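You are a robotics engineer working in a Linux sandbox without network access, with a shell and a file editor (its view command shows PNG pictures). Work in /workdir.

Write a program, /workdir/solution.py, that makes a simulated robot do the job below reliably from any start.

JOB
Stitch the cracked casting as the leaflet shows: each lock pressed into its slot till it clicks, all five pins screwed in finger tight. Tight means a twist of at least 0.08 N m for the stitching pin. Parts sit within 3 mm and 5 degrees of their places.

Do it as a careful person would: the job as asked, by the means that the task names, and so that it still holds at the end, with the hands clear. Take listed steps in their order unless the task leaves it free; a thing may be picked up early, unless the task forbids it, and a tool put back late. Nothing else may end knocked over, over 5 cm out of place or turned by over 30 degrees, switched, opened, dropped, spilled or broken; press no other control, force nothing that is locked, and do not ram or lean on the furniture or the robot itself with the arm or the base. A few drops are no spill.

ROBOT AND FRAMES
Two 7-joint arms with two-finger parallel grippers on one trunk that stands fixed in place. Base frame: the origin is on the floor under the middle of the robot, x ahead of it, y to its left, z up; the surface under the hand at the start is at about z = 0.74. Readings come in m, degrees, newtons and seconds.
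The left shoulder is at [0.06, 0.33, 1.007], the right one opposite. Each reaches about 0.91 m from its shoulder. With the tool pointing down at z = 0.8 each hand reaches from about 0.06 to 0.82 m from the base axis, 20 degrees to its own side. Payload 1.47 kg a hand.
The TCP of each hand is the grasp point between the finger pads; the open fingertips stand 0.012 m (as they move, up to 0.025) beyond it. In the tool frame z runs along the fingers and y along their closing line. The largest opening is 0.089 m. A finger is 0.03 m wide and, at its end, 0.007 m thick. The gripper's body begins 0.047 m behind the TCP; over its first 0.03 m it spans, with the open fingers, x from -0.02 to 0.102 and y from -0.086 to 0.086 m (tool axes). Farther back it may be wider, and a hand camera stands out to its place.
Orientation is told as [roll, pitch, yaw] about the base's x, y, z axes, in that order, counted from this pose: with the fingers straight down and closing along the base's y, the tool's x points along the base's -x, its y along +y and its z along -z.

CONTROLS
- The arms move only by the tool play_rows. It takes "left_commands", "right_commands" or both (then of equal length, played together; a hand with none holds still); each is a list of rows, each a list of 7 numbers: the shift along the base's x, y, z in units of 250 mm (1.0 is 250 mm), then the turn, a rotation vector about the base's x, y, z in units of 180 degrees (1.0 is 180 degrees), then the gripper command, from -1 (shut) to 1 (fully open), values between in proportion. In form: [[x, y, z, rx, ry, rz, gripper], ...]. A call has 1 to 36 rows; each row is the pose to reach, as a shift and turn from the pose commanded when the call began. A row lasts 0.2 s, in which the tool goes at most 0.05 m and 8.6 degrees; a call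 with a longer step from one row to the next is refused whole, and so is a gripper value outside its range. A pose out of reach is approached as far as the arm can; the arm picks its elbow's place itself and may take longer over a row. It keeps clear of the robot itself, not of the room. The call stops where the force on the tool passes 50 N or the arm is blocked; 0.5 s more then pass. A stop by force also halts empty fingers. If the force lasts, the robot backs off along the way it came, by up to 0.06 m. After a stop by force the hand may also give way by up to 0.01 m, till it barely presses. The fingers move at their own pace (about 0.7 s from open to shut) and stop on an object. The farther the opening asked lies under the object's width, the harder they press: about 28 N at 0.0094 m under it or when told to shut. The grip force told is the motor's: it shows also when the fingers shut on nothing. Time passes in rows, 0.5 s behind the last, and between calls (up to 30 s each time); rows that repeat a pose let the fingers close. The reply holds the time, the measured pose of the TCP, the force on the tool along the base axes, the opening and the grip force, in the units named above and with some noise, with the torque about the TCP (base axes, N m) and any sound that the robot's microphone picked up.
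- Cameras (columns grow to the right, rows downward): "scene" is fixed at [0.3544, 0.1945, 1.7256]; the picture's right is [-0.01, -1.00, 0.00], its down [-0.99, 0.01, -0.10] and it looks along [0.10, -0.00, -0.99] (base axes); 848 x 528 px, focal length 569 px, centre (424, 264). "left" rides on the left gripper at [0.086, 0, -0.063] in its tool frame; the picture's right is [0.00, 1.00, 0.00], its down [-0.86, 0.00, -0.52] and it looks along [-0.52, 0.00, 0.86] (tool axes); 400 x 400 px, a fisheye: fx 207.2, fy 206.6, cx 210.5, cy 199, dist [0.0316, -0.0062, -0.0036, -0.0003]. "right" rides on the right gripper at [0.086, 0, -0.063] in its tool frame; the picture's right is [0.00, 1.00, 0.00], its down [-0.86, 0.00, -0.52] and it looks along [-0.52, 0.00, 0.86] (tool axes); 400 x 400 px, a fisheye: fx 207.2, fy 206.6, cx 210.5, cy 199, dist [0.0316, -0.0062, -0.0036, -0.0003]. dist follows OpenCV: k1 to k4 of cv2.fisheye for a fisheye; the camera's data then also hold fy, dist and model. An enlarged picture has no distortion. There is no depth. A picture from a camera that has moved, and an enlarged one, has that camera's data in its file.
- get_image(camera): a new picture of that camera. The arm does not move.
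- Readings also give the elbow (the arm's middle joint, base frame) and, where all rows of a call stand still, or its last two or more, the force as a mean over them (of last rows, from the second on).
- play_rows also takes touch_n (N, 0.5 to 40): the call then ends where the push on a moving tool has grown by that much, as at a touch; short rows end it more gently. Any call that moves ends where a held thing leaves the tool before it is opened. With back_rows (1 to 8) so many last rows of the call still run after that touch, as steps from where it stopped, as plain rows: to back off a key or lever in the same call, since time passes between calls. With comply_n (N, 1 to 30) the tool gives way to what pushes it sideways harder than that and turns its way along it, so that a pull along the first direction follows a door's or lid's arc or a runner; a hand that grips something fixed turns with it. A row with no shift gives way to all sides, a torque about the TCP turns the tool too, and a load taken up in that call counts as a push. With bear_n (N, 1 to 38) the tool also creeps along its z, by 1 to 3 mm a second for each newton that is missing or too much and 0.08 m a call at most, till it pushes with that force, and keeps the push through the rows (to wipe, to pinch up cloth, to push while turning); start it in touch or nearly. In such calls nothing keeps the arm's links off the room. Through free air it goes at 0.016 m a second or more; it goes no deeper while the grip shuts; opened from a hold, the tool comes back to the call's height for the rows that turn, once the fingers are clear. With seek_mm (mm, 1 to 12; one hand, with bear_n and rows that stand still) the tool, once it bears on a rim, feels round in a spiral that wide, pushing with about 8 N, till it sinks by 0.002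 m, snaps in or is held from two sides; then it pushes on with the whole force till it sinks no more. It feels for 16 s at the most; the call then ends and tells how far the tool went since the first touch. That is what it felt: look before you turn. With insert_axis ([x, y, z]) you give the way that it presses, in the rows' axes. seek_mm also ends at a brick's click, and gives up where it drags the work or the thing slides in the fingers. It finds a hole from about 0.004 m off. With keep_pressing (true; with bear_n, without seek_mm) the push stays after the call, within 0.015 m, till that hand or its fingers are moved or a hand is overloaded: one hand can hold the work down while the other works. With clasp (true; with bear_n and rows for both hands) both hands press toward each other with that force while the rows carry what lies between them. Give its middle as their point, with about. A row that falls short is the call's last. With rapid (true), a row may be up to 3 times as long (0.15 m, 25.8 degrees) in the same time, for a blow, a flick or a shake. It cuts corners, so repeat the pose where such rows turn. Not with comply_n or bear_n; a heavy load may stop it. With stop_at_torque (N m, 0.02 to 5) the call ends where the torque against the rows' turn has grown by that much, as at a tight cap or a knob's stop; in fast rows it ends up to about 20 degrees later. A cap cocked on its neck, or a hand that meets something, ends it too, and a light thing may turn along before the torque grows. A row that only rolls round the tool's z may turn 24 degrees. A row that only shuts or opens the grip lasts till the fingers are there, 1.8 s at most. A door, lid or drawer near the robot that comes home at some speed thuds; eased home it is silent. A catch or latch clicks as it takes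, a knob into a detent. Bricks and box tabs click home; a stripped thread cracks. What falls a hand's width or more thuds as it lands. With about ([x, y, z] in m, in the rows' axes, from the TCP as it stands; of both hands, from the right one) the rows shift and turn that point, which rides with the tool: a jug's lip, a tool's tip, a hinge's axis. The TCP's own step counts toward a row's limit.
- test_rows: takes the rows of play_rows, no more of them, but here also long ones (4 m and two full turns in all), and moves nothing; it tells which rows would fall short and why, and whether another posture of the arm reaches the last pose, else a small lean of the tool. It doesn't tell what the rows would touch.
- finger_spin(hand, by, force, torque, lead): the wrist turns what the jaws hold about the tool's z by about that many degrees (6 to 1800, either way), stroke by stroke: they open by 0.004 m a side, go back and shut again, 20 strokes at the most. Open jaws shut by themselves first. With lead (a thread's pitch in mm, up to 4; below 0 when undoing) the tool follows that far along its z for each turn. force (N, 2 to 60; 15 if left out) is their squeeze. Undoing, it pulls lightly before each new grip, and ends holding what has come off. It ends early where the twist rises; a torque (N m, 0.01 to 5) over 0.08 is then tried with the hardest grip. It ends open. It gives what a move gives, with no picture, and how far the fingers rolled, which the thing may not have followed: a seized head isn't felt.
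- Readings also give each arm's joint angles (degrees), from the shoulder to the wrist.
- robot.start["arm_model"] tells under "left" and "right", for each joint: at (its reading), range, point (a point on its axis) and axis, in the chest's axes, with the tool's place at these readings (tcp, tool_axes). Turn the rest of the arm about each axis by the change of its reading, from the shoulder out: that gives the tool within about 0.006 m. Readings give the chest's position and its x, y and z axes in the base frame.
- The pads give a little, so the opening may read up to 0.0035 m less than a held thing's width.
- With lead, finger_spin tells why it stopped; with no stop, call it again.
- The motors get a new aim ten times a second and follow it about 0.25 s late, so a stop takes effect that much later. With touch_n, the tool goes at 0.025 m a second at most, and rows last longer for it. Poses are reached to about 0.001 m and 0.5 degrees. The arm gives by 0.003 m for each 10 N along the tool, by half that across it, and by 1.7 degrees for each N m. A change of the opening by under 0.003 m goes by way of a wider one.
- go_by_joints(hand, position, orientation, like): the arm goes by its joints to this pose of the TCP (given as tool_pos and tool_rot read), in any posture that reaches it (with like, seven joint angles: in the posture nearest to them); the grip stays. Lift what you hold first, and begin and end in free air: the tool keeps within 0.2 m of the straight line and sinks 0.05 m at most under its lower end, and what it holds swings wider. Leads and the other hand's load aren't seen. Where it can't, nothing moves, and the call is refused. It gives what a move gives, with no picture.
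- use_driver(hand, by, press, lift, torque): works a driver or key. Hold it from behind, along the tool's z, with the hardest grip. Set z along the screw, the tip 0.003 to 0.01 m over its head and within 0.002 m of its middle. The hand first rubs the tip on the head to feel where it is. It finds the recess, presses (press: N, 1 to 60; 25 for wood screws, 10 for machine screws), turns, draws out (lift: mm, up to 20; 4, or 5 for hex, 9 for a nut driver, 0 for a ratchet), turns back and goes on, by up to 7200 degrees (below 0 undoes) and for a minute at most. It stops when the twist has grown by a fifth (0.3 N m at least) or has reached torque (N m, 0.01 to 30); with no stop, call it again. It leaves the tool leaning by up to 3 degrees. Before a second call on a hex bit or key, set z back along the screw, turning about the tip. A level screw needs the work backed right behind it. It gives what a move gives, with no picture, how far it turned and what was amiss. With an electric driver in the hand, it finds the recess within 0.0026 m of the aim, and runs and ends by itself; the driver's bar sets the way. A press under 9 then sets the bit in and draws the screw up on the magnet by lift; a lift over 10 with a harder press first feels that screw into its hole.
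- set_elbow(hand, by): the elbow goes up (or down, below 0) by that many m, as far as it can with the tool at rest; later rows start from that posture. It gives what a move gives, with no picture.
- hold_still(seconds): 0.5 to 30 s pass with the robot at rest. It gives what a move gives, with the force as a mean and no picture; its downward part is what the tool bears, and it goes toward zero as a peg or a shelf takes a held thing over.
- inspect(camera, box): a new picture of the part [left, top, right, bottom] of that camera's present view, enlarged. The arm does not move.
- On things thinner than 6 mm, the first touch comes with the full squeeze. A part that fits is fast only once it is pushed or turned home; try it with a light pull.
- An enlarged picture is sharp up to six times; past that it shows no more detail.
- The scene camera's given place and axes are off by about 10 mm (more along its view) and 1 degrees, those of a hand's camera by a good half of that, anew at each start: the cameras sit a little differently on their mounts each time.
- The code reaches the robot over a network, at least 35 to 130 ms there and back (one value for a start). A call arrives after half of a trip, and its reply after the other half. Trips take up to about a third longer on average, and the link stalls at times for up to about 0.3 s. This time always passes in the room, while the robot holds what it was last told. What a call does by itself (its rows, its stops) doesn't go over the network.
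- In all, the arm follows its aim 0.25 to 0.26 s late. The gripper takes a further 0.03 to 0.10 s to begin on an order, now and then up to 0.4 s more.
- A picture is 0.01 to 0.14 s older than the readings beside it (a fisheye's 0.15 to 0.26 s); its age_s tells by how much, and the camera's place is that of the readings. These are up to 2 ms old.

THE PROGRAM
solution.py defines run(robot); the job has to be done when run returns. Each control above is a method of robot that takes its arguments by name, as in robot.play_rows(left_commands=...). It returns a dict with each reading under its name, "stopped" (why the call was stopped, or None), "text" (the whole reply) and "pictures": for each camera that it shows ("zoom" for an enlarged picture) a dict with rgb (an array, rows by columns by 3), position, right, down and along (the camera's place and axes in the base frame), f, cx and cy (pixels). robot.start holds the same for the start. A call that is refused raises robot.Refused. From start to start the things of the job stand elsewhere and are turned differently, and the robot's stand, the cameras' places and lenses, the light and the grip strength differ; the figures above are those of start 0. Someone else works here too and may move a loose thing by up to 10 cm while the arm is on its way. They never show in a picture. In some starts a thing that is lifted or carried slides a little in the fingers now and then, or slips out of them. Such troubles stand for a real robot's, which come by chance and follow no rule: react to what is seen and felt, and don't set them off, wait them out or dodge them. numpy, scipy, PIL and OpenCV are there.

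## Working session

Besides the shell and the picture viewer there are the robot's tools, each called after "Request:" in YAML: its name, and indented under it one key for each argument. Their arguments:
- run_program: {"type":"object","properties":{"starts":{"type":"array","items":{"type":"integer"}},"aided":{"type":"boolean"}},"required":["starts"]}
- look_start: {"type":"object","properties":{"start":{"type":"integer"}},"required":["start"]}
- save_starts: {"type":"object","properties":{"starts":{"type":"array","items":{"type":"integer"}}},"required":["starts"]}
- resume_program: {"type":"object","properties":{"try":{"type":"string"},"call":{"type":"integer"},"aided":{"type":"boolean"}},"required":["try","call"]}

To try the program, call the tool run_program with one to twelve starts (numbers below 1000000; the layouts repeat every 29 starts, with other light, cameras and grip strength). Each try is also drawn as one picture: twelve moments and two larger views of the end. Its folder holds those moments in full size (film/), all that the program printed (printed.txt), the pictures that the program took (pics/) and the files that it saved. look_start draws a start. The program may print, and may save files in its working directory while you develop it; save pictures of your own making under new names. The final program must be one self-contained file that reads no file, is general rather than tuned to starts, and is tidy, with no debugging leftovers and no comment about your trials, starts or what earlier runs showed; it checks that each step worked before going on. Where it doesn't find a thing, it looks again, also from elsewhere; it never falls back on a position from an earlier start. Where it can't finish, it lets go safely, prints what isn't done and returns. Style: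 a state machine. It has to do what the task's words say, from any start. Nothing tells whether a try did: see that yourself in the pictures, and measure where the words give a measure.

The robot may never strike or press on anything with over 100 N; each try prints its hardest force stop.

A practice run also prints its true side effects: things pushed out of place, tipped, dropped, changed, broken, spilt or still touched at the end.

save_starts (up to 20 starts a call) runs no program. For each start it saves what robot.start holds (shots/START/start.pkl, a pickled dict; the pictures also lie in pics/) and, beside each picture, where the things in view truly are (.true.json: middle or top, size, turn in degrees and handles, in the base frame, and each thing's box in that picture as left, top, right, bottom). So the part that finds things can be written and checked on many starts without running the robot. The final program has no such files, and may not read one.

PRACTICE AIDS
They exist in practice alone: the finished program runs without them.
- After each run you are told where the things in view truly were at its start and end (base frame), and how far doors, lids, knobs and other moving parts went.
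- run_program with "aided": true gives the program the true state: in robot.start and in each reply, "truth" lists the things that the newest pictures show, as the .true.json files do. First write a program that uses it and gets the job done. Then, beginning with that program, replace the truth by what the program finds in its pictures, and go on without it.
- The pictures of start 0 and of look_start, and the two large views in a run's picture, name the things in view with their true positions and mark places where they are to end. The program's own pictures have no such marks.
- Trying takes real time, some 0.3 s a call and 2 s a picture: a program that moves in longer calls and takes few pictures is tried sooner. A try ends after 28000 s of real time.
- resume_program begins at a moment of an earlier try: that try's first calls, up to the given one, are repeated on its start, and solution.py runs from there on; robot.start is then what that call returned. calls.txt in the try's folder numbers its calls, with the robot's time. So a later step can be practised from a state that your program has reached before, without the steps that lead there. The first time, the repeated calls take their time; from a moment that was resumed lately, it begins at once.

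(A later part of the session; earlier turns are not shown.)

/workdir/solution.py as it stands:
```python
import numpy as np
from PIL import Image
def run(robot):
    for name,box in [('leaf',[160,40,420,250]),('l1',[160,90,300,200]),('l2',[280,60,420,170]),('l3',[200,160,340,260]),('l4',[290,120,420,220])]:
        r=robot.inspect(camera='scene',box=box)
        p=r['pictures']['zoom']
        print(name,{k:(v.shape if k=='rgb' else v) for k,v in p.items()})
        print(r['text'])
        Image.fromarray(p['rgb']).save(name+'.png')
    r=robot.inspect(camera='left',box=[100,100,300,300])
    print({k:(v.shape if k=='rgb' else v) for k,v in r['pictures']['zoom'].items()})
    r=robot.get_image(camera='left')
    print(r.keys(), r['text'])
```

View /workdir/v/leaf.png

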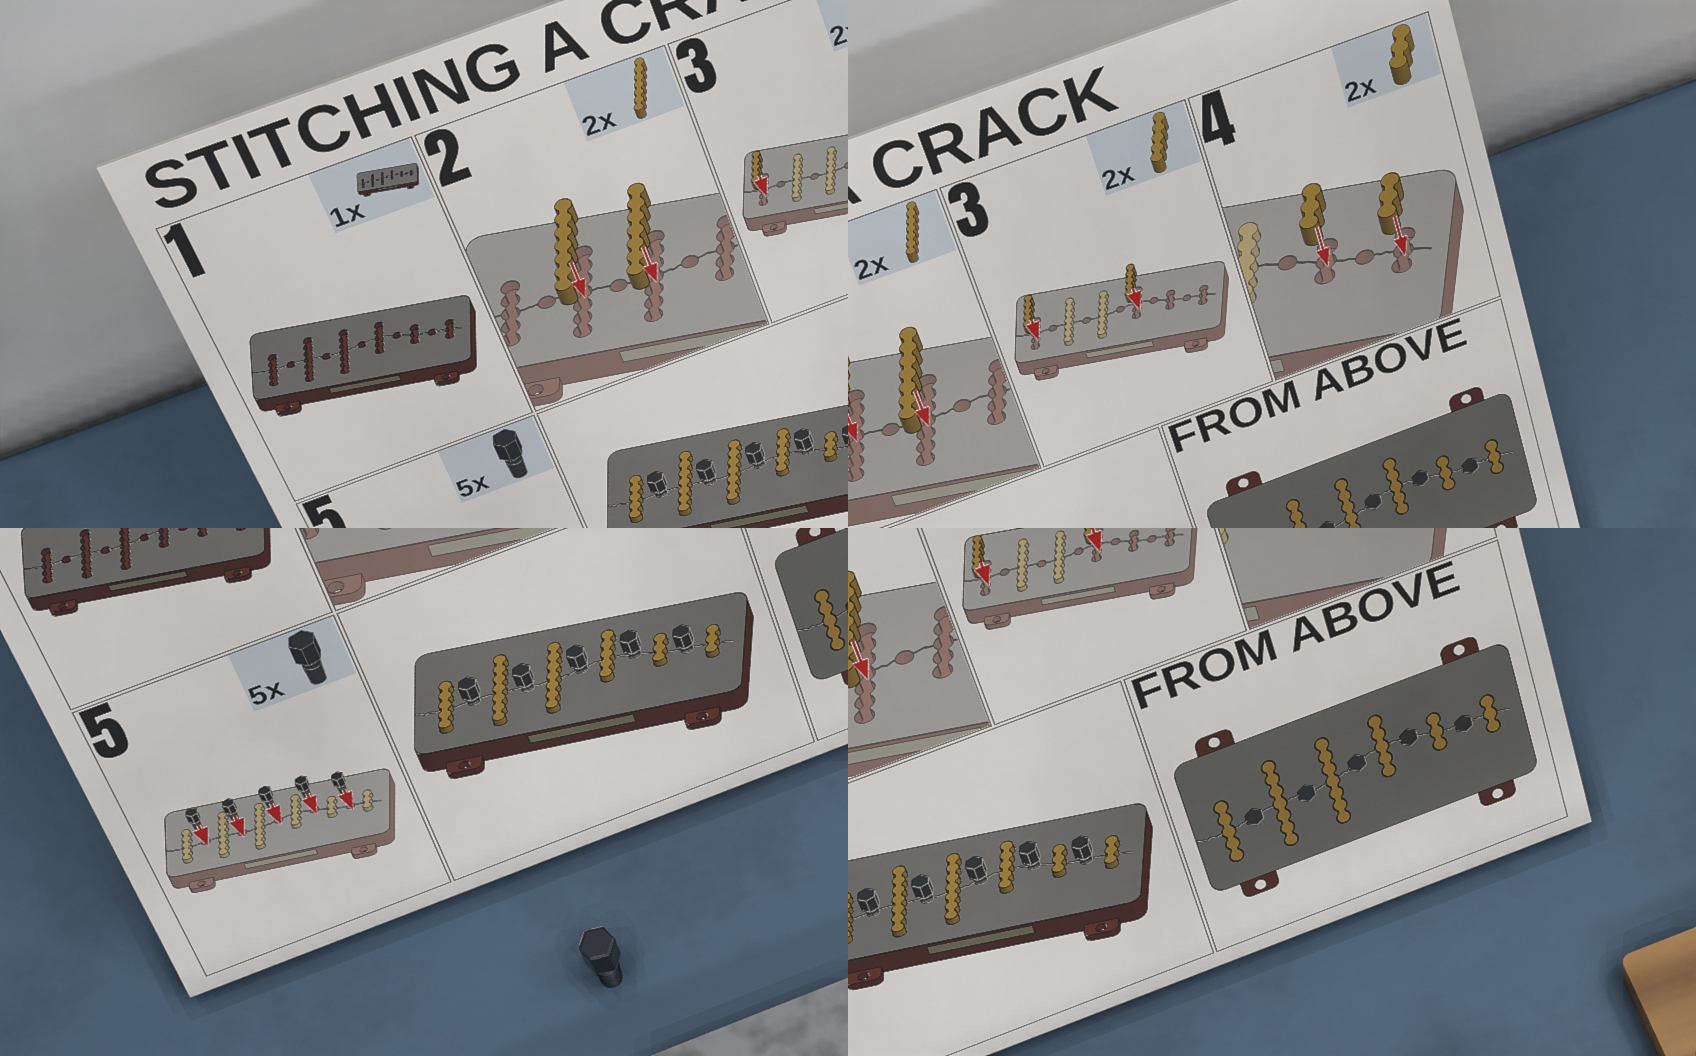

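```bash
mkdir -p /workdir/dev; cd /workdir/dev; cat > xlib.py <<'EOF'
import numpy as np, pickle, math
from scipy.spatial.transform import Rotation as Rot
from PIL import Image
R0=np.diag([-1.,1.,-1.])
def rpy(r,p,y): return Rot.from_euler('xyz',[r,p,y],degrees=True).as_matrix()@R0
class X:
    def __init__(s,robot):
        s.r=robot; s.last=dict(robot.start); s.grip={h:min(1,2*robot.start[h+'_grip_width']/0.089-1) for h in('left','right')}; s.n=0; s.shots=[]
    def upd(s,r,tag=''):
        s.last.update({k:v for k,v in r.items() if k not in('pictures',)}); return r
    def pose(s,h): return np.array(s.last[h+'_tool_pos']), rpy(*s.last[h+'_tool_rot'])
    def show(s,h,r,tag):
        t=r['text']
        extra=[l for l in t.split('\n') if not l.startswith(('left_','right_','chest','t:'))]
        print(tag,'t',r.get('t'),r.get(h+'_tool_pos'),r.get(h+'_tool_rot'),'F',r.get(h+'_wrist_force'),'M',r.get(h+'_moment'),'w',r.get(h+'_grip_width'),r.get(h+'_finger_force'),'|',r['stopped'],'|',extra)
    def move(s,h,p=None,R=None,w=None,step=0.04,ang=8,hold=0,tag='move',**kw):
        p0,Ra=s.pose(h)
        d=np.zeros(3) if p is None else np.array(p)-p0
        rv=np.zeros(3) if R is None else Rot.from_matrix(R@Ra.T).as_rotvec(degrees=True)
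        if w is not None: s.grip[h]=float(np.clip(2*w/0.089-1,-1,1))
        n=max(1,math.ceil(np.linalg.norm(d)/step),math.ceil(np.linalg.norm(rv)/ang))
        n=min(n,36-hold)
        rows=[[*(d*k/n/0.25),*(rv*k/n/180),s.grip[h]] for k in range(1,n+1)]
        rows+= [rows[-1]]*hold
        r=s.upd(s.r.play_rows(**{h+'_commands':[[float(v) for v in q] for q in rows]},**kw))
        s.show(h,r,tag); return r
    def call(s,name,h,**kw):
        r=s.upd(getattr(s.r,name)(**kw)); s.show(h,r,name); return r
    def shot(s,cam,box=None,tag=''):
        r=s.r.get_image(camera=cam) if box is None else s.r.inspect(camera=cam,box=[int(v) for v in box])
        p=r['pictures'][cam if box is None else 'zoom']
        p=dict(p); p['read']={k:v for k,v in s.last.items() if k.startswith(('left_','right_'))}; p['truth']=r.get('truth'); p['tag']=tag; p['cam']=cam;p['box']=box
        Image.fromarray(p['rgb']).save(f's{s.n:03d}_{tag}.png'); pickle.dump(p,open(f's{s.n:03d}_{tag}.pkl','wb')); s.n+=1
        return p
def project(p,P):
    P=np.atleast_2d(P)-p['position']
    x,y,z=P@p['right'],P@p['down'],P@p['along']
    if 'dist' in p:
        r=np.hypot(x,y); th=np.arctan2(r,z); k=p['dist']; td=th*(1+k[0]*th**2+k[1]*th**4+k[2]*th**6+k[3]*th**8)
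        return np.c_[p['cx']+p['f']*td*x/r,p['cy']+p['fy']*td*y/r]
    return np.c_[p['cx']+p['f']*x/z,p['cy']+p['f']*y/z]
def zoom(x,cam,P,half,tag,ref=None):
    if ref is None: ref=x.shot(cam,tag=tag+'_full')
    u,v=project(ref,P)[0]
    return x.shot(cam,[u-half,v-half,u+half,v+half],tag)
EOF
cat > e1.py <<'EOF'
def run(robot):
    x=X(robot)
    print(robot.start['truth'] if 'truth' in robot.start else robot.start.keys())
    r=x.move('right',[0.40,-0.35,1.05],rpy(0,0,0))
    print(r.keys(), list(r['pictures'].keys())); print(r['text'])
    x.move('left',[0.45,0.45,1.05],rpy(0,0,0))
    c=np.array([0.582,0.17,0.766])
    ref=x.shot('scene',tag='scene'); u,v=project(ref,c)[0]
    x.shot('scene',[u-90,v-56,u+90,v+56],'scenez')
    for i,(dx,dy,z,yaw) in enumerate([(0.0,0,0.95,0),(0.0,0,0.85,0),(0,0.06,0.83,0),(0,-0.06,0.83,0),(0,0,0.85,40),(0,0,0.85,-40),(0.05,0,0.88,0)]):
        x.move('left',[c[0]+dx,c[1]+dy,z],rpy(0,0,yaw),hold=1)
        ref=x.shot('left',tag=f'c{i}')
        zoom(x,'left',c+[0,dy,0],100,f'c{i}z2',ref)
        zoom(x,'left',c+[0,dy,0],40,f'c{i}z5',ref)
    x.move('left',[0.411,0.111,0.88],rpy(0,0,0),hold=1)
    x.move('left',[0.411,0.111,0.83],rpy(0,0,0),hold=1)
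    zoom(x,'left',[0.411,0.111,0.76],40,'pin')
    x.move('left',[0.442,0.308,0.83],rpy(0,0,0),hold=1)
    zoom(x,'left',[0.442,0.308,0.75],60,'lock')
    for w in (0.03,0.012,0):
        x.move('left',w=w)
        x.shot('left',tag='fing')
EOF
cat xlib.py e1.py > ../solution.py
```

```text
(no output)
```

Request:
run_program:
  starts: [0]
  aided: true

```text
start 0: the program ran to its end; ended at 32 s after 45 calls; force stops 0; side effects: none; picture: runs/004_start0/film.png
truly, at the start (base frame, m): medium stitching lock middle [0.514, 0.322, 0.748], turned -88.0 degrees; long stitching lock middle [0.621, 0.454, 0.748], turned 42.0 degrees; long stitching lock middle [0.416, 0.403, 0.748], turned 177.0 degrees; medium stitching lock middle [0.442, 0.308, 0.748], turned 174.0 degrees; short stitching lock middle [0.461, 0.22, 0.748], turned 82.0 degrees; short stitching lock middle [0.513, 0.424, 0.748], turned -175.0 degrees; stitching pin middle [0.626, -0.007, 0.759], turned -161.0 degrees; stitching pin middle [0.44, -0.104, 0.759], turned 104.0 degrees; stitching pin middle [0.481, 0.036, 0.759], turned -62.0 degrees; stitching pin middle [0.677, 0.169, 0.759], turned 10.0 degrees; stitching pin middle [0.411, 0.111, 0.759], turned 9.0 degrees; pin rack middle [0.592, -0.065, 0.749], turned -90.0 degrees; cracked casting middle [0.582, 0.17, 0.753], turned -90.0 degrees; brass wire wheel middle [0.427, -0.247, 0.747], turned -56.0 degrees; brass wire wheel middle [0.532, -0.247, 0.747], turned -39.0 degrees; red nylon wheel middle [0.427, -0.341, 0.747], turned -22.0 degrees
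truly, at the end (base frame, m): medium stitching lock middle [0.514, 0.322, 0.748], turned -88.0 degrees; long stitching lock middle [0.621, 0.454, 0.748], turned 42.0 degrees; long stitching lock middle [0.416, 0.403, 0.748], turned 177.0 degrees; medium stitching lock middle [0.442, 0.308, 0.748], turned 174.0 degrees; short stitching lock middle [0.461, 0.22, 0.748], turned 82.0 degrees; short stitching lock middle [0.513, 0.424, 0.748], turned -175.0 degrees; stitching pin middle [0.626, -0.007, 0.759], turned -161.0 degrees; stitching pin middle [0.44, -0.104, 0.759], turned 104.0 degrees; stitching pin middle [0.481, 0.036, 0.759], turned -62.0 degrees; stitching pin middle [0.677, 0.169, 0.759], turned 10.0 degrees; stitching pin middle [0.411, 0.111, 0.759], turned 9.0 degrees; cracked casting middle [0.582, 0.17, 0.753], turned -90.0 degrees; red nylon wheel middle [0.427, -0.341, 0.747], turned -22.0 degrees; steel wire wheel middle [0.427, -0.435, 0.747], turned -73.0 degrees; brass wire wheel middle [0.427, -0.247, 0.747], turned -56.0 degrees; steel wire wheel middle [0.532, -0.341, 0.747], turned -90.0 degrees
] [0.0, 0.0, 0.0] F [1.0, 0.7, 0.1] M [-0.02, -0.02, 0.02] w 0.0888 0.1 | None | ["left joints allow a turn about the tool's z of: [360.0, -10.0]"]
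move t 9.5 [0.5806, 0.1709, 0.8489] [0.0, 0.0, 0.0] F [0.3, 0.6, -0.2] M [-0.01, 0.04, 0.02] w 0.0888 0.1 | None | ["left joints allow a turn about the tool's z of: [360.0, -10.0]"]
move t 11.5 [0.5829, 0.2294, 0.8315] [0.0, 0.0, 0.0] F [0.2, 0.8, -0.7] M [0.02, 0.03, 0.01] w 0.0888 0.1 | None | ["left joints allow a turn about the tool's z of: [360.0, -20.0]"]
move t 13.8 [0.5817, 0.1098, 0.8306] [0.0, 0.0, 0.0] F [0.3, -0.1, -0.5] M [0.0, 0.01, -0.02] w 0.0888 0.0 | None | ["left joints allow a turn about the tool's z of: [360.0, -10.0]"]
move t 15.7 [0.5826, 0.1354, 0.8382] [0.0, -0.2, 17.1] F [-0.5, -0.6, 0.3] M [-0.01, 0.02, -0.01] w 0.0888 0.0 | None | ['left hand out of reach, approached as far as the arm can: row 3 (row 3: joint 7 at its end (1 is at the shoulder); short by 0.012 m and 7.0 degrees)', "left joints allow a turn about the tool's z of: [350.0, 0.0]"]
move t 18.8 [0.5816, 0.1695, 0.8502] [0.1, 0.0, -40.2] F [-1.4, -0.3, -1.1] M [0.0, 0.03, -0.01] w 0.0888 0.1 | None | ["left joints allow a turn about the tool's z of: [320.0, -60.0]"]
move t 21.6 [0.6314, 0.1699, 0.8799] [-0.1, 0.3, -0.2] F [0.2, 0.2, 0.2] M [-0.06, 0.01, -0.03] w 0.0888 0.0 | None | ["left joints allow a turn about the tool's z of: [360.0, -10.0]"]
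move t 24.3 [0.4118, 0.1096, 0.8814] [-0.1, -0.3, 0.1] F [-0.8, -0.4, 0.1] M [0.0, 0.02, -0.02] w 0.0888 0.0 | None | ["left joints allow a turn about the tool's z of: [360.0, -10.0]"]
move t 25.5 [0.4112, 0.1102, 0.8296] [-0.1, 0.1, 0.1] F [-0.6, 0.1, 1.0] M [-0.03, 0.0, 0.03] w 0.0888 0.0 | None | ["left joints allow a turn about the tool's z of: [340.0, -10.0]"]
move t 28.0 [0.4436, 0.3092, 0.8287] [0.2, 0.1, 0.1] F [-1.3, 0.0, 0.2] M [-0.02, 0.02, 0.0] w 0.0888 0.0 | None | ["left joints allow a turn about the tool's z of: [310.0, -40.0]"]
move t 29.7 [0.4435, 0.3089, 0.8288] [0.2, 0.1, 0.1] F [-0.4, -0.7, -0.1] M [-0.01, 0.0, 0.01] w 0.0295 0.2 | None | ["left joints allow a turn about the tool's z of: [310.0, -40.0]"]
move t 30.9 [0.4435, 0.3089, 0.8288] [0.2, 0.1, 0.1] F [1.1, -0.5, -1.0] M [0.01, 0.01, 0.01] w 0.0115 0.1 | None | ["left joints allow a turn about the tool's z of: [310.0, -40.0]"]
move t 32.1 [0.4435, 0.3089, 0.8288] [0.2, 0.1, 0.1] F [0.6, -0.6, 1.0] M [0.0, 0.02, -0.02] w 0.0 22.9 | None | ["left joints allow a turn about the tool's z of: [310.0, -40.0]"]
```

```bash
cd /workdir; cat > dev/mont.py <<'EOF'
import sys
from PIL import Image, ImageDraw
def mont(out,files,cols=4,scale=1):
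    ims=[Image.open(f).convert('RGB') for f in files]
    ims=[i.resize((int(i.width*scale),int(i.height*scale)),Image.LANCZOS) for i in ims]
    w=max(i.width for i in ims);h=max(i.height for i in ims)
    W=Image.new('RGB',(w*min(cols,len(ims)),h*((len(ims)+cols-1)//cols)))
    for j,(f,i) in enumerate(zip(files,ims)):
        ImageDraw.Draw(i).text((3,3),f.split('/')[-1],fill=(255,255,0)); W.paste(i,((j%cols)*w,(j//cols)*h))
    W.save(out)
if __name__=='__main__': mont(sys.argv[1],sys.argv[4:],int(sys.argv[2]),float(sys.argv[3]))
EOF
cut -c1-400 runs/004_start0/printed.txt | sed -n 2,32p; cd runs/004_start0; ls *.png; python3 ../../dev/mont.py ../../v/a.png 4 1 s005* s006* s007* s009* s010* s013* s023* s024* s025* s026* s028* s029*.png 2>&1 | tail -1; python3 ../../dev/mont.py ../../v/a.png 4 1 s005*.png s006*.png s007*.png s009*.png s010*.png s013*.png s023*.png s024*.png s025*.png s026*.png s028*.png s029*.png
```

```text
move t 2.4 [0.4008, -0.3524, 1.0484] [0.2, 0.0, 0.1] F [-0.7, 0.5, -0.2] M [-0.05, -0.01, 0.02] w 0.089 0.1 | None | ["right joints allow a turn about the tool's z of: [360.0, 0.0]"]
dict_keys(['stopped', 'text', 't', 'left_tool_pos', 'left_tool_rot', 'left_wrist_force', 'left_moment', 'left_grip_width', 'left_finger_force', 'left_joint angles', 'left_elbow', 'right_tool_pos', 'right_tool_rot', 'right_wrist_force', 'right_moment', 'right_grip_width', 'right_finger_force', 'right_joint angles', 'right_elbow', "right joints allow a turn about the tool's z of", 'chest position', 
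t: 2.4
left_tool_pos: [0.4524, 0.4569, 1.0922]
left_tool_rot: [0.0, 0.0, 0.0]
left_wrist_force: [0.8, -0.5, 0.5]
left_moment: [-0.03, 0.0, -0.02]
left_grip_width: 0.0888
left_finger_force: 0.1
left_joint angles: [-54.7, -15.3, 31.4, 109.6, 7.9, 83.6, 155.0]
left_elbow: [0.0622, 0.2859, 1.2977]
right_tool_pos: [0.4008, -0.3524, 1.0484]
right_tool_rot: [0.2, 0.0, 0.1]
right_wrist_force: [-0.7, 0.5, -0.2]
right_moment: [-0.05, -0.01, 0.02]
right_grip_width: 0.089
right_finger_force: 0.1
right_joint angles: [18.7, -28.5, -17.9, 129.0, -8.4, 78.5, -175.5]
right_elbow: [-0.0267, -0.3801, 1.2865]
right joints allow a turn about the tool's z of: [360.0, 0.0]
chest position: [0.0001, 0.0001, 1.007]
chest axes: [[1.0, 0.0, 0.0], [0.0, 1.0, -0.0002], [0.0, 0.0002, 1.0]]
move t 3.4 [0.45, 0.4479, 1.0501] [0.0, 0.0, 0.0] F [-0.3, 0.1, -0.2] M [0.0, -0.02, -0.02] w 0.0888 0.0 | None | ["left joints allow a turn about the tool's z of: [340.0, -20.0]"]
move t 7.3 [0.5818, 0.1716, 0.949] [0.0, 0.0, 0.0] F [1.0, 0.7, 0.1] M [-0.02, -0.02, 0.02] w 0.0888 0.1 | None | ["left joints allow a turn about the tool's z of: [360.0, -10.0]"]
move t 9.5 [0.5806, 0.1709, 0.8489] [0.0, 0.0, 0.0] F [0.3, 0.6, -0.2] M [-0.01, 0.04, 0.02] w 0.0888 0.1 | None | ["left joints allow a turn about the tool's z of: [360.0, -10.0]"]
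move t 11.5 [0.5829, 0.2294, 0.8315] [0.0, 0.0, 0.0] F [0.2, 0.8, -0.7] M [0.02, 0.03, 0.01] w 0.0888 0.1 | None | ["left joints allow a turn about the tool's z of: [360.0, -20.0]"]
move t 13.8 [0.5817, 0.1098, 0.8306] [0.0, 0.0, 0.0] F [0.3, -0.1, -0.5] M [0.0, 0.01, -0.02] w 0.0888 0.0 | None | ["left joints allow a turn about the tool's z of: [360.0, -10.0]"]
move t 15.7 [0.5826, 0.1354, 0.8382] [0.0, -0.2, 17.1] F [-0.5, -0.6, 0.3] M [-0.01, 0.02, -0.01] w 0.0888 0.0 | None | ['left hand out of reach, approached as far as the arm can: row 3 (row 3: joint 7 at its end (1 is at the shoulder); short by 0.012 m and 7.0 degrees)', "left joints allow a turn about the tool's z of: [350.0, 0.0]"]
move t 18.8 [0.5816, 0.1695, 0.8502] [0.1, 0.0, -40.2] F [-1.4, -0.3, -1.1] M [0.0, 0.03, -0.01] w 0.0888 0.1 | None | ["left joints allow a turn about the tool's z of: [320.0, -60.0]"]
move t 21.6 [0.6314, 0.1699, 0.8799] [-0.1, 0.3, -0.2] F [0.2, 0.2, 0.2] M [-0.06, 0.01, -0.03] w 0.0888 0.0 | None | ["left joints allow a turn about the tool's z of: [360.0, -10.0]"]
move t 24.3 [0.4118, 0.1096, 0.8814] [-0.1, -0.3, 0.1] F [-0.8, -0.4, 0.1] M [0.0, 0.02, -0.02] w 0.0888 0.0 | None | ["left joints allow a turn about the tool's z of: [360.0, -10.0]"]
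film.png
s000_scene.png
s001_scenez.png
s002_c0.png
s003_c0z2.png
s004_c0z5.png
s005_c1.png
s006_c1z2.png
s007_c1z5.png
s008_c2.png
s009_c2z2.png
s010_c2z5.png
s011_c3.png
s012_c3z2.png
s013_c3z5.png
s014_c4.png
s015_c4z2.png
s016_c4z5.png
s017_c5.png
s018_c5z2.png
s019_c5z5.png
s020_c6.png
s021_c6z2.png
s022_c6z5.png
s023_pin_full.png
s024_pin.png
s025_lock_full.png
s026_lock.png
s027_fing.png
s028_fing.png
s029_fing.png
PIL.UnidentifiedImageError: cannot identify image file 's005_c1.pkl'
```

View /workdir/v/a.png

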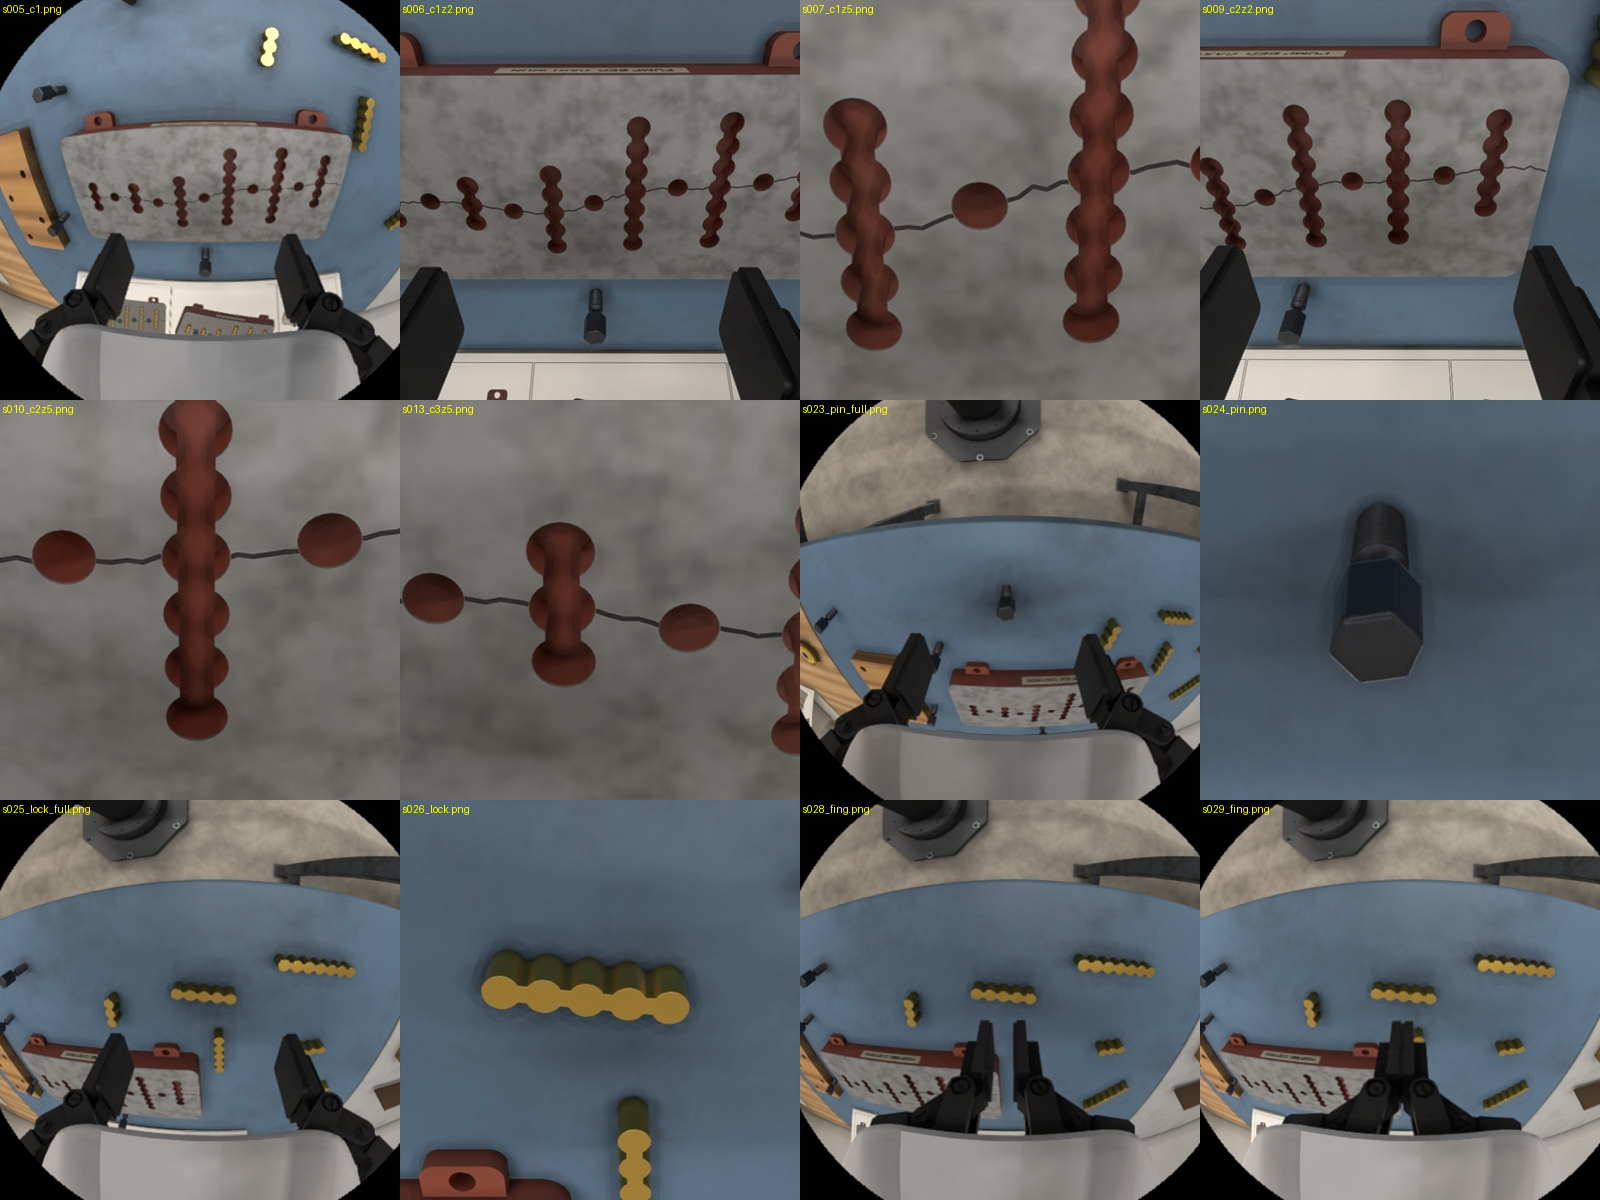

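```bash
cd /workdir/dev; sed -n 3p ../runs/004_start0/printed.txt | cut -c380-; cat > m1.py <<'EOF'
from xlib import *
import glob,cv2
fs=sorted(glob.glob('../runs/004_start0/s*.pkl'))
def rect(p,z,x0,x1,y0,y1,res):
    xs=np.arange(x1,x0,-res); ys=np.arange(y1,y0,-res)
    Y,Xx=np.meshgrid(ys,xs)
    uv=project(p,np.c_[Xx.ravel(),Y.ravel(),np.full(Xx.size,z)]).astype(np.float32).reshape(*Xx.shape,2)
    return cv2.remap(p['rgb'],uv[...,0],uv[...,1],cv2.INTER_LINEAR)
ims=[]
for i in (1,3,6,21):
    p=pickle.load(open(fs[i],'rb')); print(fs[i],p['position'],p['f'],p['cx'],p['cy'],p['along'],p['box'])
    ims.append(rect(p,0.766,0.582-0.08,0.582+0.08,0.17-0.15,0.17+0.15,0.0004))
Image.fromarray(np.vstack([np.hstack(ims[:2]),np.hstack(ims[2:])])).save('../v/a.png')
for f in fs[2:]:
    p=pickle.load(open(f,'rb')); t=np.array(p['read']['left_tool_pos']);R=rpy(*p['read']['left_tool_rot'])
    print(f[-14:],np.round(R.T@(p['position']-t),4),np.round(R.T@p['right'],4),np.round(R.T@p['along'],4),p['f'],p['cx'],p['cy'],p['box'])
EOF
python3 m1.py
```

```text
", 'chest position', 'chest axes', 'truth', 'pictures']) []
../runs/004_start0/s001_scenez.pkl [0.3544 0.1945 1.7256] 2681.1 362.8 612.6 [ 1.046e-01 -9.000e-04 -9.945e-01] [np.float64(347.1023338487717), np.float64(134.58421847272467), np.float64(527.1023338487717), np.float64(246.58421847272467)]
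../runs/004_start0/s003_c0z2.pkl [0.4966 0.1713 1.0125] 319.3 203.4 296.8 [ 0.5169  0.0014 -0.856 ] [np.float64(109.201476575094), np.float64(55.60582873137824), np.float64(309.20147657509403), np.float64(255.60582873137824)]
../runs/004_start0/s006_c1z2.pkl [0.4953 0.1705 0.912 ] 351.8 203.4 204.4 [ 0.5167  0.0015 -0.8562] [np.float64(109.61233579838702), np.float64(97.51747831315825), np.float64(309.612335798387), np.float64(297.5174783131582)]
../runs/004_start0/s021_c6z2.pkl [0.5464 0.1693 0.9441] 290.6 201.1 349.4 [ 0.5124  0.0024 -0.8587] [np.float64(110.87541358898687), np.float64(28.35889852839182), np.float64(310.8754135889869), np.float64(228.35889852839182)]
t0/s002_c0.pkl [ 0.0851 -0.0004 -0.0634] [ 3.0e-04  1.0e+00 -1.6e-03] [-0.5167  0.0015  0.8561] 207.2 210.5 199.0 None
/s003_c0z2.pkl [ 0.0852 -0.0003 -0.0635] [ 3.0e-04  1.0e+00 -1.5e-03] [-0.5169  0.0014  0.856 ] 319.3 203.4 296.8 [np.float64(109.201476575094), np.float64(55.60582873137824), np.float64(309.20147657509403), np.float64(255.60582873137824)]
/s004_c0z5.pkl [ 0.0852 -0.0002 -0.0635] [ 4.0e-04  1.0e+00 -1.4e-03] [-0.5169  0.0014  0.856 ] 964.5 207.5 418.2 [np.float64(169.201476575094), np.float64(115.60582873137824), np.float64(249.201476575094), np.float64(195.60582873137824)]
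t0/s005_c1.pkl [ 0.0853 -0.0004 -0.0632] [ 1.0e-04  1.0e+00 -1.5e-03] [-0.5165  0.0013  0.8563] 207.2 210.5 199.0 None
/s006_c1z2.pkl [ 0.0853 -0.0004 -0.0631] [ 2.0e-04  1.0e+00 -1.7e-03] [-0.5167  0.0015  0.8562] 351.8 203.4 204.4 [np.float64(109.61233579838702), np.float64(97.51747831315825), np.float64(309.612335798387), np.float64(297.5174783131582)]
/s007_c1z5.pkl [ 0.0853 -0.0003 -0.0632] [ 2.0e-04  1.0e+00 -1.7e-03] [-0.5168  0.0016  0.8561] 1009.5 207.3 210.1 [np.float64(169.61233579838702), np.float64(157.51747831315825), np.float64(249.61233579838702), np.float64(237.51747831315825)]
t0/s008_c2.pkl [ 0.0854 -0.0004 -0.0634] [ 4.0e-04  1.0e+00 -1.1e-03] [-0.5169  0.0012  0.8561] 207.2 210.5 199.0 None
/s009_c2z2.pkl [ 0.0855 -0.0005 -0.0634] [ 3.0e-04  1.0e+00 -1.4e-03] [-0.5169  0.0014  0.8561] 349.1 198.6 183.4 [np.float64(111.60851687152717), np.float64(106.65813925534255), np.float64(311.6085168715272), np.float64(306.6581392553426)]
/s010_c2z5.pkl [ 0.0854 -0.0005 -0.0634] [ 3.0e-04  1.0e+00 -1.5e-03] [-0.5169  0.0015  0.8561] 1007.9 197.3 163.8 [np.float64(171.60851687152717), np.float64(166.65813925534255), np.float64(251.60851687152717), np.float64(246.65813925534255)]
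t0/s011_c3.pkl [ 0.0852 -0.0003 -0.0632] [ 7.0e-04  1.0e+00 -1.3e-03] [-0.5166  0.0014  0.8562] 207.2 210.5 199.0 None
/s012_c3z2.pkl [ 0.0853 -0.0004 -0.0631] [ 5.0e-04  1.0e+00 -1.2e-03] [-0.5166  0.0012  0.8562] 348.0 201.0 178.8 [np.float64(110.86940241297407), np.float64(108.65637692251039), np.float64(310.86940241297407), np.float64(308.6563769225104)]
/s013_c3z5.pkl [ 0.0853 -0.0003 -0.0631] [ 5.0e-04  1.0e+00 -1.3e-03] [-0.5166  0.0013  0.8562] 1006.4 202.6 153.9 [np.float64(170.86940241297407), np.float64(168.6563769225104), np.float64(250.86940241297407), np.float64(248.6563769225104)]
t0/s014_c4.pkl [ 0.0858 -0.0013 -0.0635] [-5.000e-04  9.999e-01  1.000e-04] [-5.160e-01 -3.000e-04  8.566e-01] 207.2 210.5 199.0 None
/s015_c4z2.pkl [ 0.0855 -0.0009 -0.0635] [-0.e+00  1.e+00  5.e-04] [-5.149e-01 -4.000e-04  8.572e-01] 317.7 104.3 166.2 [np.float64(153.22747389992605), np.float64(113.07637780555217), np.float64(353.22747389992605), np.float64(313.07637780555217)]
/s016_c4z5.pkl [ 0.0855 -0.0008 -0.0635] [-3.e-04  1.e+00  6.e-04] [-5.144e-01 -6.000e-04  8.575e-01] 961.6 -12.1 128.7 [np.float64(213.22747389992605), np.float64(173.07637780555217), np.float64(293.22747389992605), np.float64(253.07637780555217)]
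t0/s017_c5.pkl [ 0.0853  0.0007 -0.0632] [ 8.e-04  1.e+00 -1.e-04] [-5.160e-01  5.000e-04  8.566e-01] 207.2 210.5 199.0 None
/s018_c5z2.pkl [ 0.0852  0.0007 -0.0633] [ 1.0000e-03  1.0001e+00 -1.0000e-04] [-5.161e-01  6.000e-04  8.565e-01] 351.4 201.0 209.1 [np.float64(110.1826017089763), np.float64(95.37302189170859), np.float64(310.18260170897634), np.float64(295.3730218917086)]
/s019_c5z5.pkl [ 0.0851  0.0006 -0.0632] [ 1.e-03  1.e+00 -2.e-04] [-5.160e-01  7.000e-04  8.566e-01] 1007.9 202.3 220.3 [np.float64(170.1826017089763), np.float64(155.3730218917086), np.float64(250.1826017089763), np.float64(235.3730218917086)]
t0/s020_c6.pkl [ 0.0853 -0.0005 -0.0635] [-9.e-04  1.e+00 -2.e-03] [-0.5172  0.0012  0.8559] 207.2 210.5 199.0 None
/s021_c6z2.pkl [ 0.0853 -0.001  -0.0638] [ 0.0079  1.     -0.0019] [-0.5169  0.0057  0.856 ] 290.6 201.1 349.4 [np.float64(110.87541358898687), np.float64(28.35889852839182), np.float64(310.8754135889869), np.float64(228.35889852839182)]
/s022_c6z5.pkl [ 0.0853 -0.0009 -0.0638] [ 0.005   1.     -0.0019] [-0.5172  0.0042  0.8559] 895.3 202.3 535.0 [np.float64(170.87541358898687), np.float64(88.35889852839182), np.float64(250.87541358898687), np.float64(168.35889852839182)]
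3_pin_full.pkl [ 0.0857 -0.0003 -0.0638] [ 6.0e-04  1.0e+00 -1.2e-03] [-0.5171  0.0013  0.8559] 207.2 210.5 199.0 None
0/s024_pin.pkl [ 0.0857 -0.0002 -0.0638] [ 8.e-04  1.e+00 -9.e-04] [-0.5172  0.0012  0.8559] 1007.9 197.0 174.3 [np.float64(171.76884163135966), np.float64(164.65956817367595), np.float64(251.76884163135966), np.float64(244.65956817367595)]
_lock_full.pkl [ 0.0854 -0.0004 -0.0635] [ 5.0e-04  1.0e+00 -1.2e-03] [-0.5165  0.0013  0.8563] 207.2 210.5 199.0 None
/s026_lock.pkl [ 0.0854 -0.0006 -0.0635] [ 4.0e-04  1.0e+00 -1.7e-03] [-0.5167  0.0016  0.8561] 651.0 208.4 206.8 [np.float64(148.92745786696597), np.float64(137.07701632462906), np.float64(268.92745786696594), np.float64(257.0770163246291)]
/s027_fing.pkl [ 0.0853 -0.0004 -0.0634] [ 3.e-04  1.e+00 -2.e-03] [-0.5167  0.0018  0.8561] 207.2 210.5 199.0 None
/s028_fing.pkl [ 0.0853 -0.0004 -0.0634] [ 2.0e-04  1.0e+00 -1.9e-03] [-0.5167  0.0018  0.8561] 207.2 210.5 199.0 None
/s029_fing.pkl [ 0.0853 -0.0004 -0.0634] [ 3.e-04  1.e+00 -2.e-03] [-0.5167  0.0018  0.8561] 207.2 210.5 199.0 None
```

View /workdir/v/a.png

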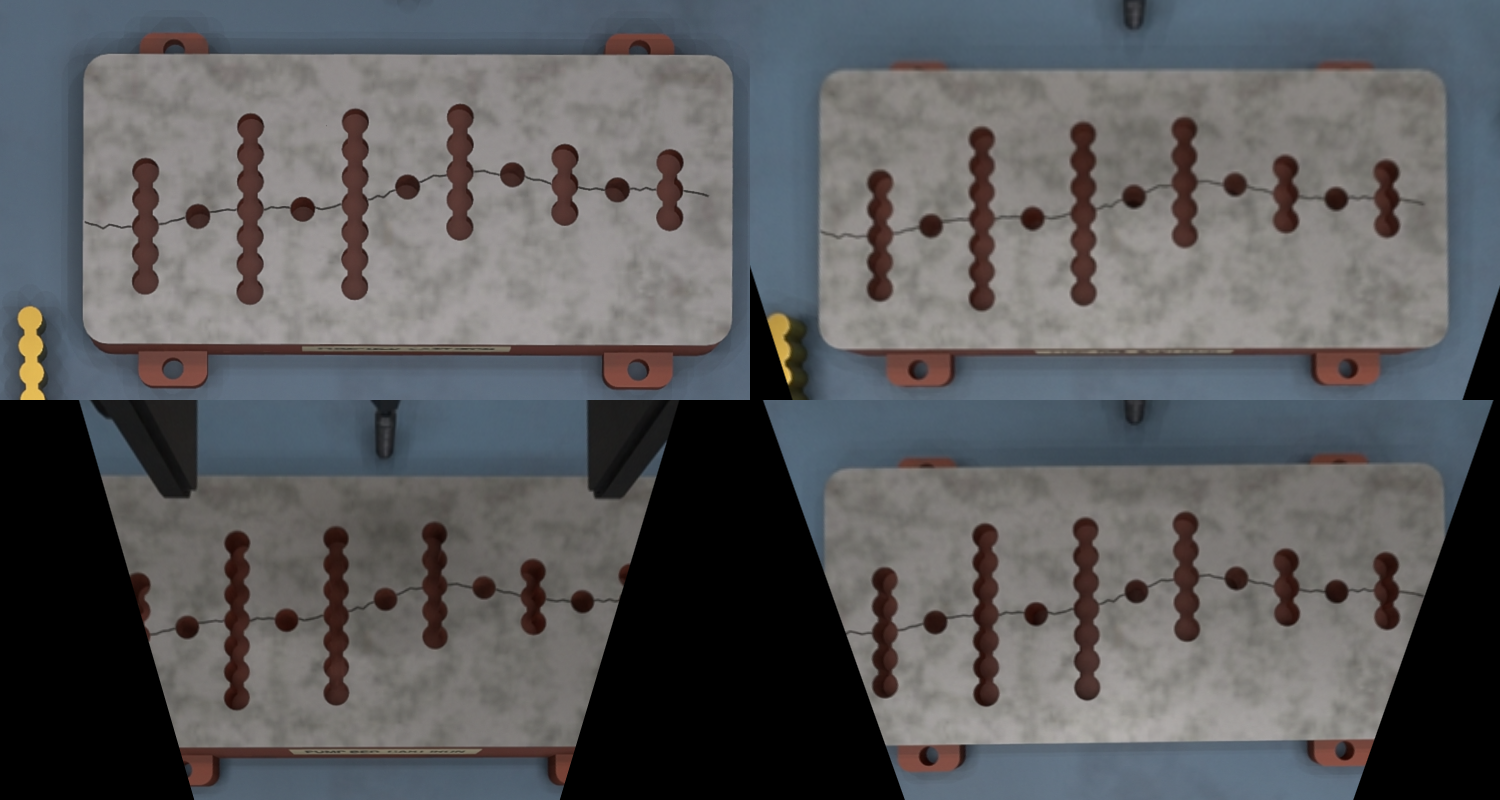

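```bash
cd /workdir/dev; python3 - <<'EOF'
s=open('xlib.py').read()
s=s.replace("if not l.startswith(('left_','right_','chest','t:'))]","if not l.startswith(('left_','right_','chest','t:','left joints','right joints'))]")
s=s.replace("    def call(s","""    def fine(s,h,p,R,n=2,**kw):
        s.move(h,p,R,hold=2,**kw)
        for i in range(n):
            q,Q=s.pose(h)
            if np.linalg.norm(q-p)<0.00015 and np.linalg.norm(Rot.from_matrix(R@Q.T).as_rotvec(degrees=True))<0.15: break
            s.move(h,p,R,hold=3,tag='fine')
    def call(s""")
open('xlib.py','w').write(s)
EOF
cat > e2.py <<'EOF'
def run(robot):
    x=X(robot); h='left'
    x.move('right',[0.40,-0.35,1.05],rpy(0,0,0))
    x.move(h,[0.44,0.5,0.85],rpy(0,0,-30),w=0.0)
    for i in range(4): x.call('hold_still',h,seconds=0.5)
    for w in (0.0,0.012,0.03,0.06):
        x.move(h,[0.44,0.5,0.78],w=w,hold=2)
        x.move(h,[0.44,0.5,0.745],step=0.001,touch_n=3,tag='touch')
        x.call('hold_still',h,seconds=0.5)
    x.move(h,[0.44,0.5,0.85],w=0.03)
    # long lock at 0.621 0.454 yaw 42: long axis at 132 = -48
    R=rpy(0,0,-48)
    x.fine(h,np.array([0.621,0.454,0.80]),R)
    x.fine(h,np.array([0.621,0.454,0.7725]),R)
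    x.move(h,w=0,tag='close')
    zoom(x,h,x.pose(h)[0]-[0,0,0.02],70,'held0')
    x.move(h,[0.621,0.454,0.84],R)
    zoom(x,h,x.pose(h)[0]-[0,0,0.02],70,'held1')
    R=rpy(0,0,0)
    x.fine(h,np.array([0.578,0.233,0.82]),R)
    x.fine(h,np.array([0.578,0.233,0.803]),R)
    zoom(x,h,x.pose(h)[0]-[0,0,0.03],70,'over')
    x.move(h,[0.578,0.233,0.785],R,step=0.001,touch_n=4,tag='touch')
    x.call('hold_still',h,seconds=0.5)
    zoom(x,h,x.pose(h)[0]-[0,0,0.03],70,'in')
    for f in (8,15,22,30,38):
        r=x.move(h,hold=8,bear_n=f,tag=f'bear{f}')
    zoom(x,h,x.pose(h)[0]-[0,0,0.03],70,'in2')
    x.move(h,w=0.025)
    x.move(h,[0.578,0.233,0.85],R)
    p=zoom(x,h,[0.578,0.233,0.77],70,'after')
    print([t for t in p['truth'] if 'lock' in t['name']])
EOF
cat xlib.py e2.py > ../solution.py
```

```text
(no output)
```

Request:
run_program:
  starts: [0]
  aided: true

```text
start 0: the program ran to its end; ended at 79 s after 54 calls; force stops 0; side effects: none; picture: runs/005_start0/film.png
truly, at the start (base frame, m): medium stitching lock middle [0.514, 0.322, 0.748], turned -88.0 degrees; long stitching lock middle [0.621, 0.454, 0.748], turned 42.0 degrees; long stitching lock middle [0.416, 0.403, 0.748], turned 177.0 degrees; medium stitching lock middle [0.442, 0.308, 0.748], turned 174.0 degrees; short stitching lock middle [0.461, 0.22, 0.748], turned 82.0 degrees; short stitching lock middle [0.513, 0.424, 0.748], turned -175.0 degrees; stitching pin middle [0.626, -0.007, 0.759], turned -161.0 degrees; stitching pin middle [0.44, -0.104, 0.759], turned 104.0 degrees; stitching pin middle [0.481, 0.036, 0.759], turned -62.0 degrees; stitching pin middle [0.677, 0.169, 0.759], turned 10.0 degrees; stitching pin middle [0.411, 0.111, 0.759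], turned 9.0 degrees; pin rack middle [0.592, -0.065, 0.749], turned -90.0 degrees; cracked casting middle [0.582, 0.17, 0.753], turned -90.0 degrees; brass wire wheel middle [0.427, -0.247, 0.747], turned -56.0 degrees; brass wire wheel middle [0.532, -0.247, 0.747], turned -39.0 degrees; red nylon wheel middle [0.427, -0.341, 0.747], turned -22.0 degrees
truly, at the end (base frame, m): medium stitching lock middle [0.514, 0.322, 0.748], turned -88.0 degrees; long stitching lock middle [0.579, 0.233, 0.765], turned 90.0 degrees; long stitching lock middle [0.416, 0.403, 0.748], turned 177.0 degrees; medium stitching lock middle [0.442, 0.308, 0.748], turned 174.0 degrees; short stitching lock middle [0.461, 0.22, 0.748], turned 82.0 degrees; short stitching lock middle [0.513, 0.424, 0.748], turned -175.0 degrees; stitching pin middle [0.626, -0.007, 0.759], turned -161.0 degrees; stitching pin middle [0.44, -0.104, 0.759], turned 104.0 degrees; stitching pin middle [0.481, 0.036, 0.759], turned -62.0 degrees; stitching pin middle [0.677, 0.169, 0.759], turned 10.0 degrees; stitching pin middle [0.411, 0.111, 0.759], turned 9.0 degrees; cracked casting middle [0.582, 0.17, 0.753], turned -90.0 degrees; leaflet middle [0.836, 0.17, 0.873], turned -90.0 degrees; red nylon wheel middle [0.427, -0.341, 0.747], turned -22.0 degrees; pin rack middle [0.592, -0.065, 0.749], turned -90.0 degrees; steel wire wheel middle [0.427, -0.435, 0.747], turned -73.0 degrees
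None | []
fine t 59.1 [0.5782, 0.2336, 0.803] [0.0, -0.3, -0.2] F [-0.5, 0.7, -0.5] M [0.02, -0.01, -0.04] w 0.0099 28.0 | None | []
touch t 60.8 [0.579, 0.2335, 0.8017] [0.0, -0.2, -0.3] F [-0.6, 0.1, -0.2] M [-0.01, 0.0, -0.05] w 0.0099 27.3 | stopped in row 3 (left hand): the force on the tool changed by as much as was asked; the commanded pose now lies on the row's line, as far along as the tool got | ["stopped in row 3 (left hand): the force on the tool changed by as much as was asked; the commanded pose now lies on the row's line, as far along as the tool got"]
hold_still t 61.9 [0.5792, 0.2336, 0.8019] [0.0, -0.3, -0.2] F [-0.4, -0.5, -1.0] M [-0.04, 0.01, -0.01] w 0.0099 27.9 | None | []
bear8 t 64.8 [0.5784, 0.2332, 0.7996] [0.0, -0.4, -0.1] F [-4.3, -0.2, 4.8] M [0.05, -0.07, 0.0] w 0.0099 27.8 | None | []
bear15 t 67.2 [0.5785, 0.233, 0.7926] [-0.1, 0.1, -0.1] F [-7.7, 0.6, 14.0] M [-0.02, 0.25, -0.03] w 0.0099 28.3 | None | ['heard: snap']
bear22 t 69.7 [0.5792, 0.233, 0.7911] [-0.1, 0.0, -0.1] F [-8.9, 0.7, 20.2] M [0.05, 0.35, -0.02] w 0.0099 27.9 | None | []
bear30 t 72.1 [0.5792, 0.233, 0.7911] [-0.1, 0.0, -0.1] F [-13.8, 1.0, 29.9] M [0.11, 0.23, -0.02] w 0.0099 27.8 | None | []
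bear38 t 74.5 [0.5792, 0.2331, 0.7911] [-0.2, 0.0, -0.1] F [-16.4, 1.6, 36.4] M [0.17, 0.44, -0.03] w 0.0099 28.0 | None | []
move t 77.2 [0.5801, 0.2331, 0.7914] [-0.1, -0.1, -0.1] F [-0.9, 0.9, 0.6] M [0.01, -0.01, 0.0] w 0.0255 0.1 | None | ['heard: pop']
move t 78.2 [0.5756, 0.2344, 0.8301] [-0.1, -0.1, -0.1] F [0.0, -1.0, -0.5] M [0.0, 0.0, 0.01] w 0.0255 0.2 | None | []
[{'name': 'medium stitching lock', 'centre': [0.514, 0.322, 0.748], 'size': [0.01, 0.054, 0.016], 'yaw': -88.0, 'tilt': 0, 'foot_top_z': [0.74, 0.756]}, {'name': 'long stitching lock', 'centre': [0.579, 0.233, 0.765], 'size': [0.01, 0.076, 0.016], 'yaw': 90.0, 'tilt': 0, 'foot_top_z': [0.757, 0.773]}, {'name': 'long stitching lock', 'centre': [0.416, 0.403, 0.748], 'size': [0.01, 0.076, 0.016], 'yaw': 177.0, 'tilt': 0, 'foot_top_z': [0.74, 0.756]}, {'name': 'medium stitching lock', 'centre': [0.442, 0.308, 0.748], 'size': [0.01, 0.054, 0.016], 'yaw': 174.0, 'tilt': 0, 'foot_top_z': [0.74, 0.756]}, {'name': 'short stitching lock', 'centre': [0.461, 0.22, 0.748], 'size': [0.01, 0.032, 0.016], 'yaw': 82.0, 'tilt': 0, 'foot_top_z': [0.74, 0.756]}, {'name': 'short stitching lock', 'centre': [0.513, 0.424, 0.748], 'size': [0.01, 0.032, 0.016], 'yaw': -175.0, 'tilt': 0, 'foot_top_z': [0.74, 0.756]}]
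```

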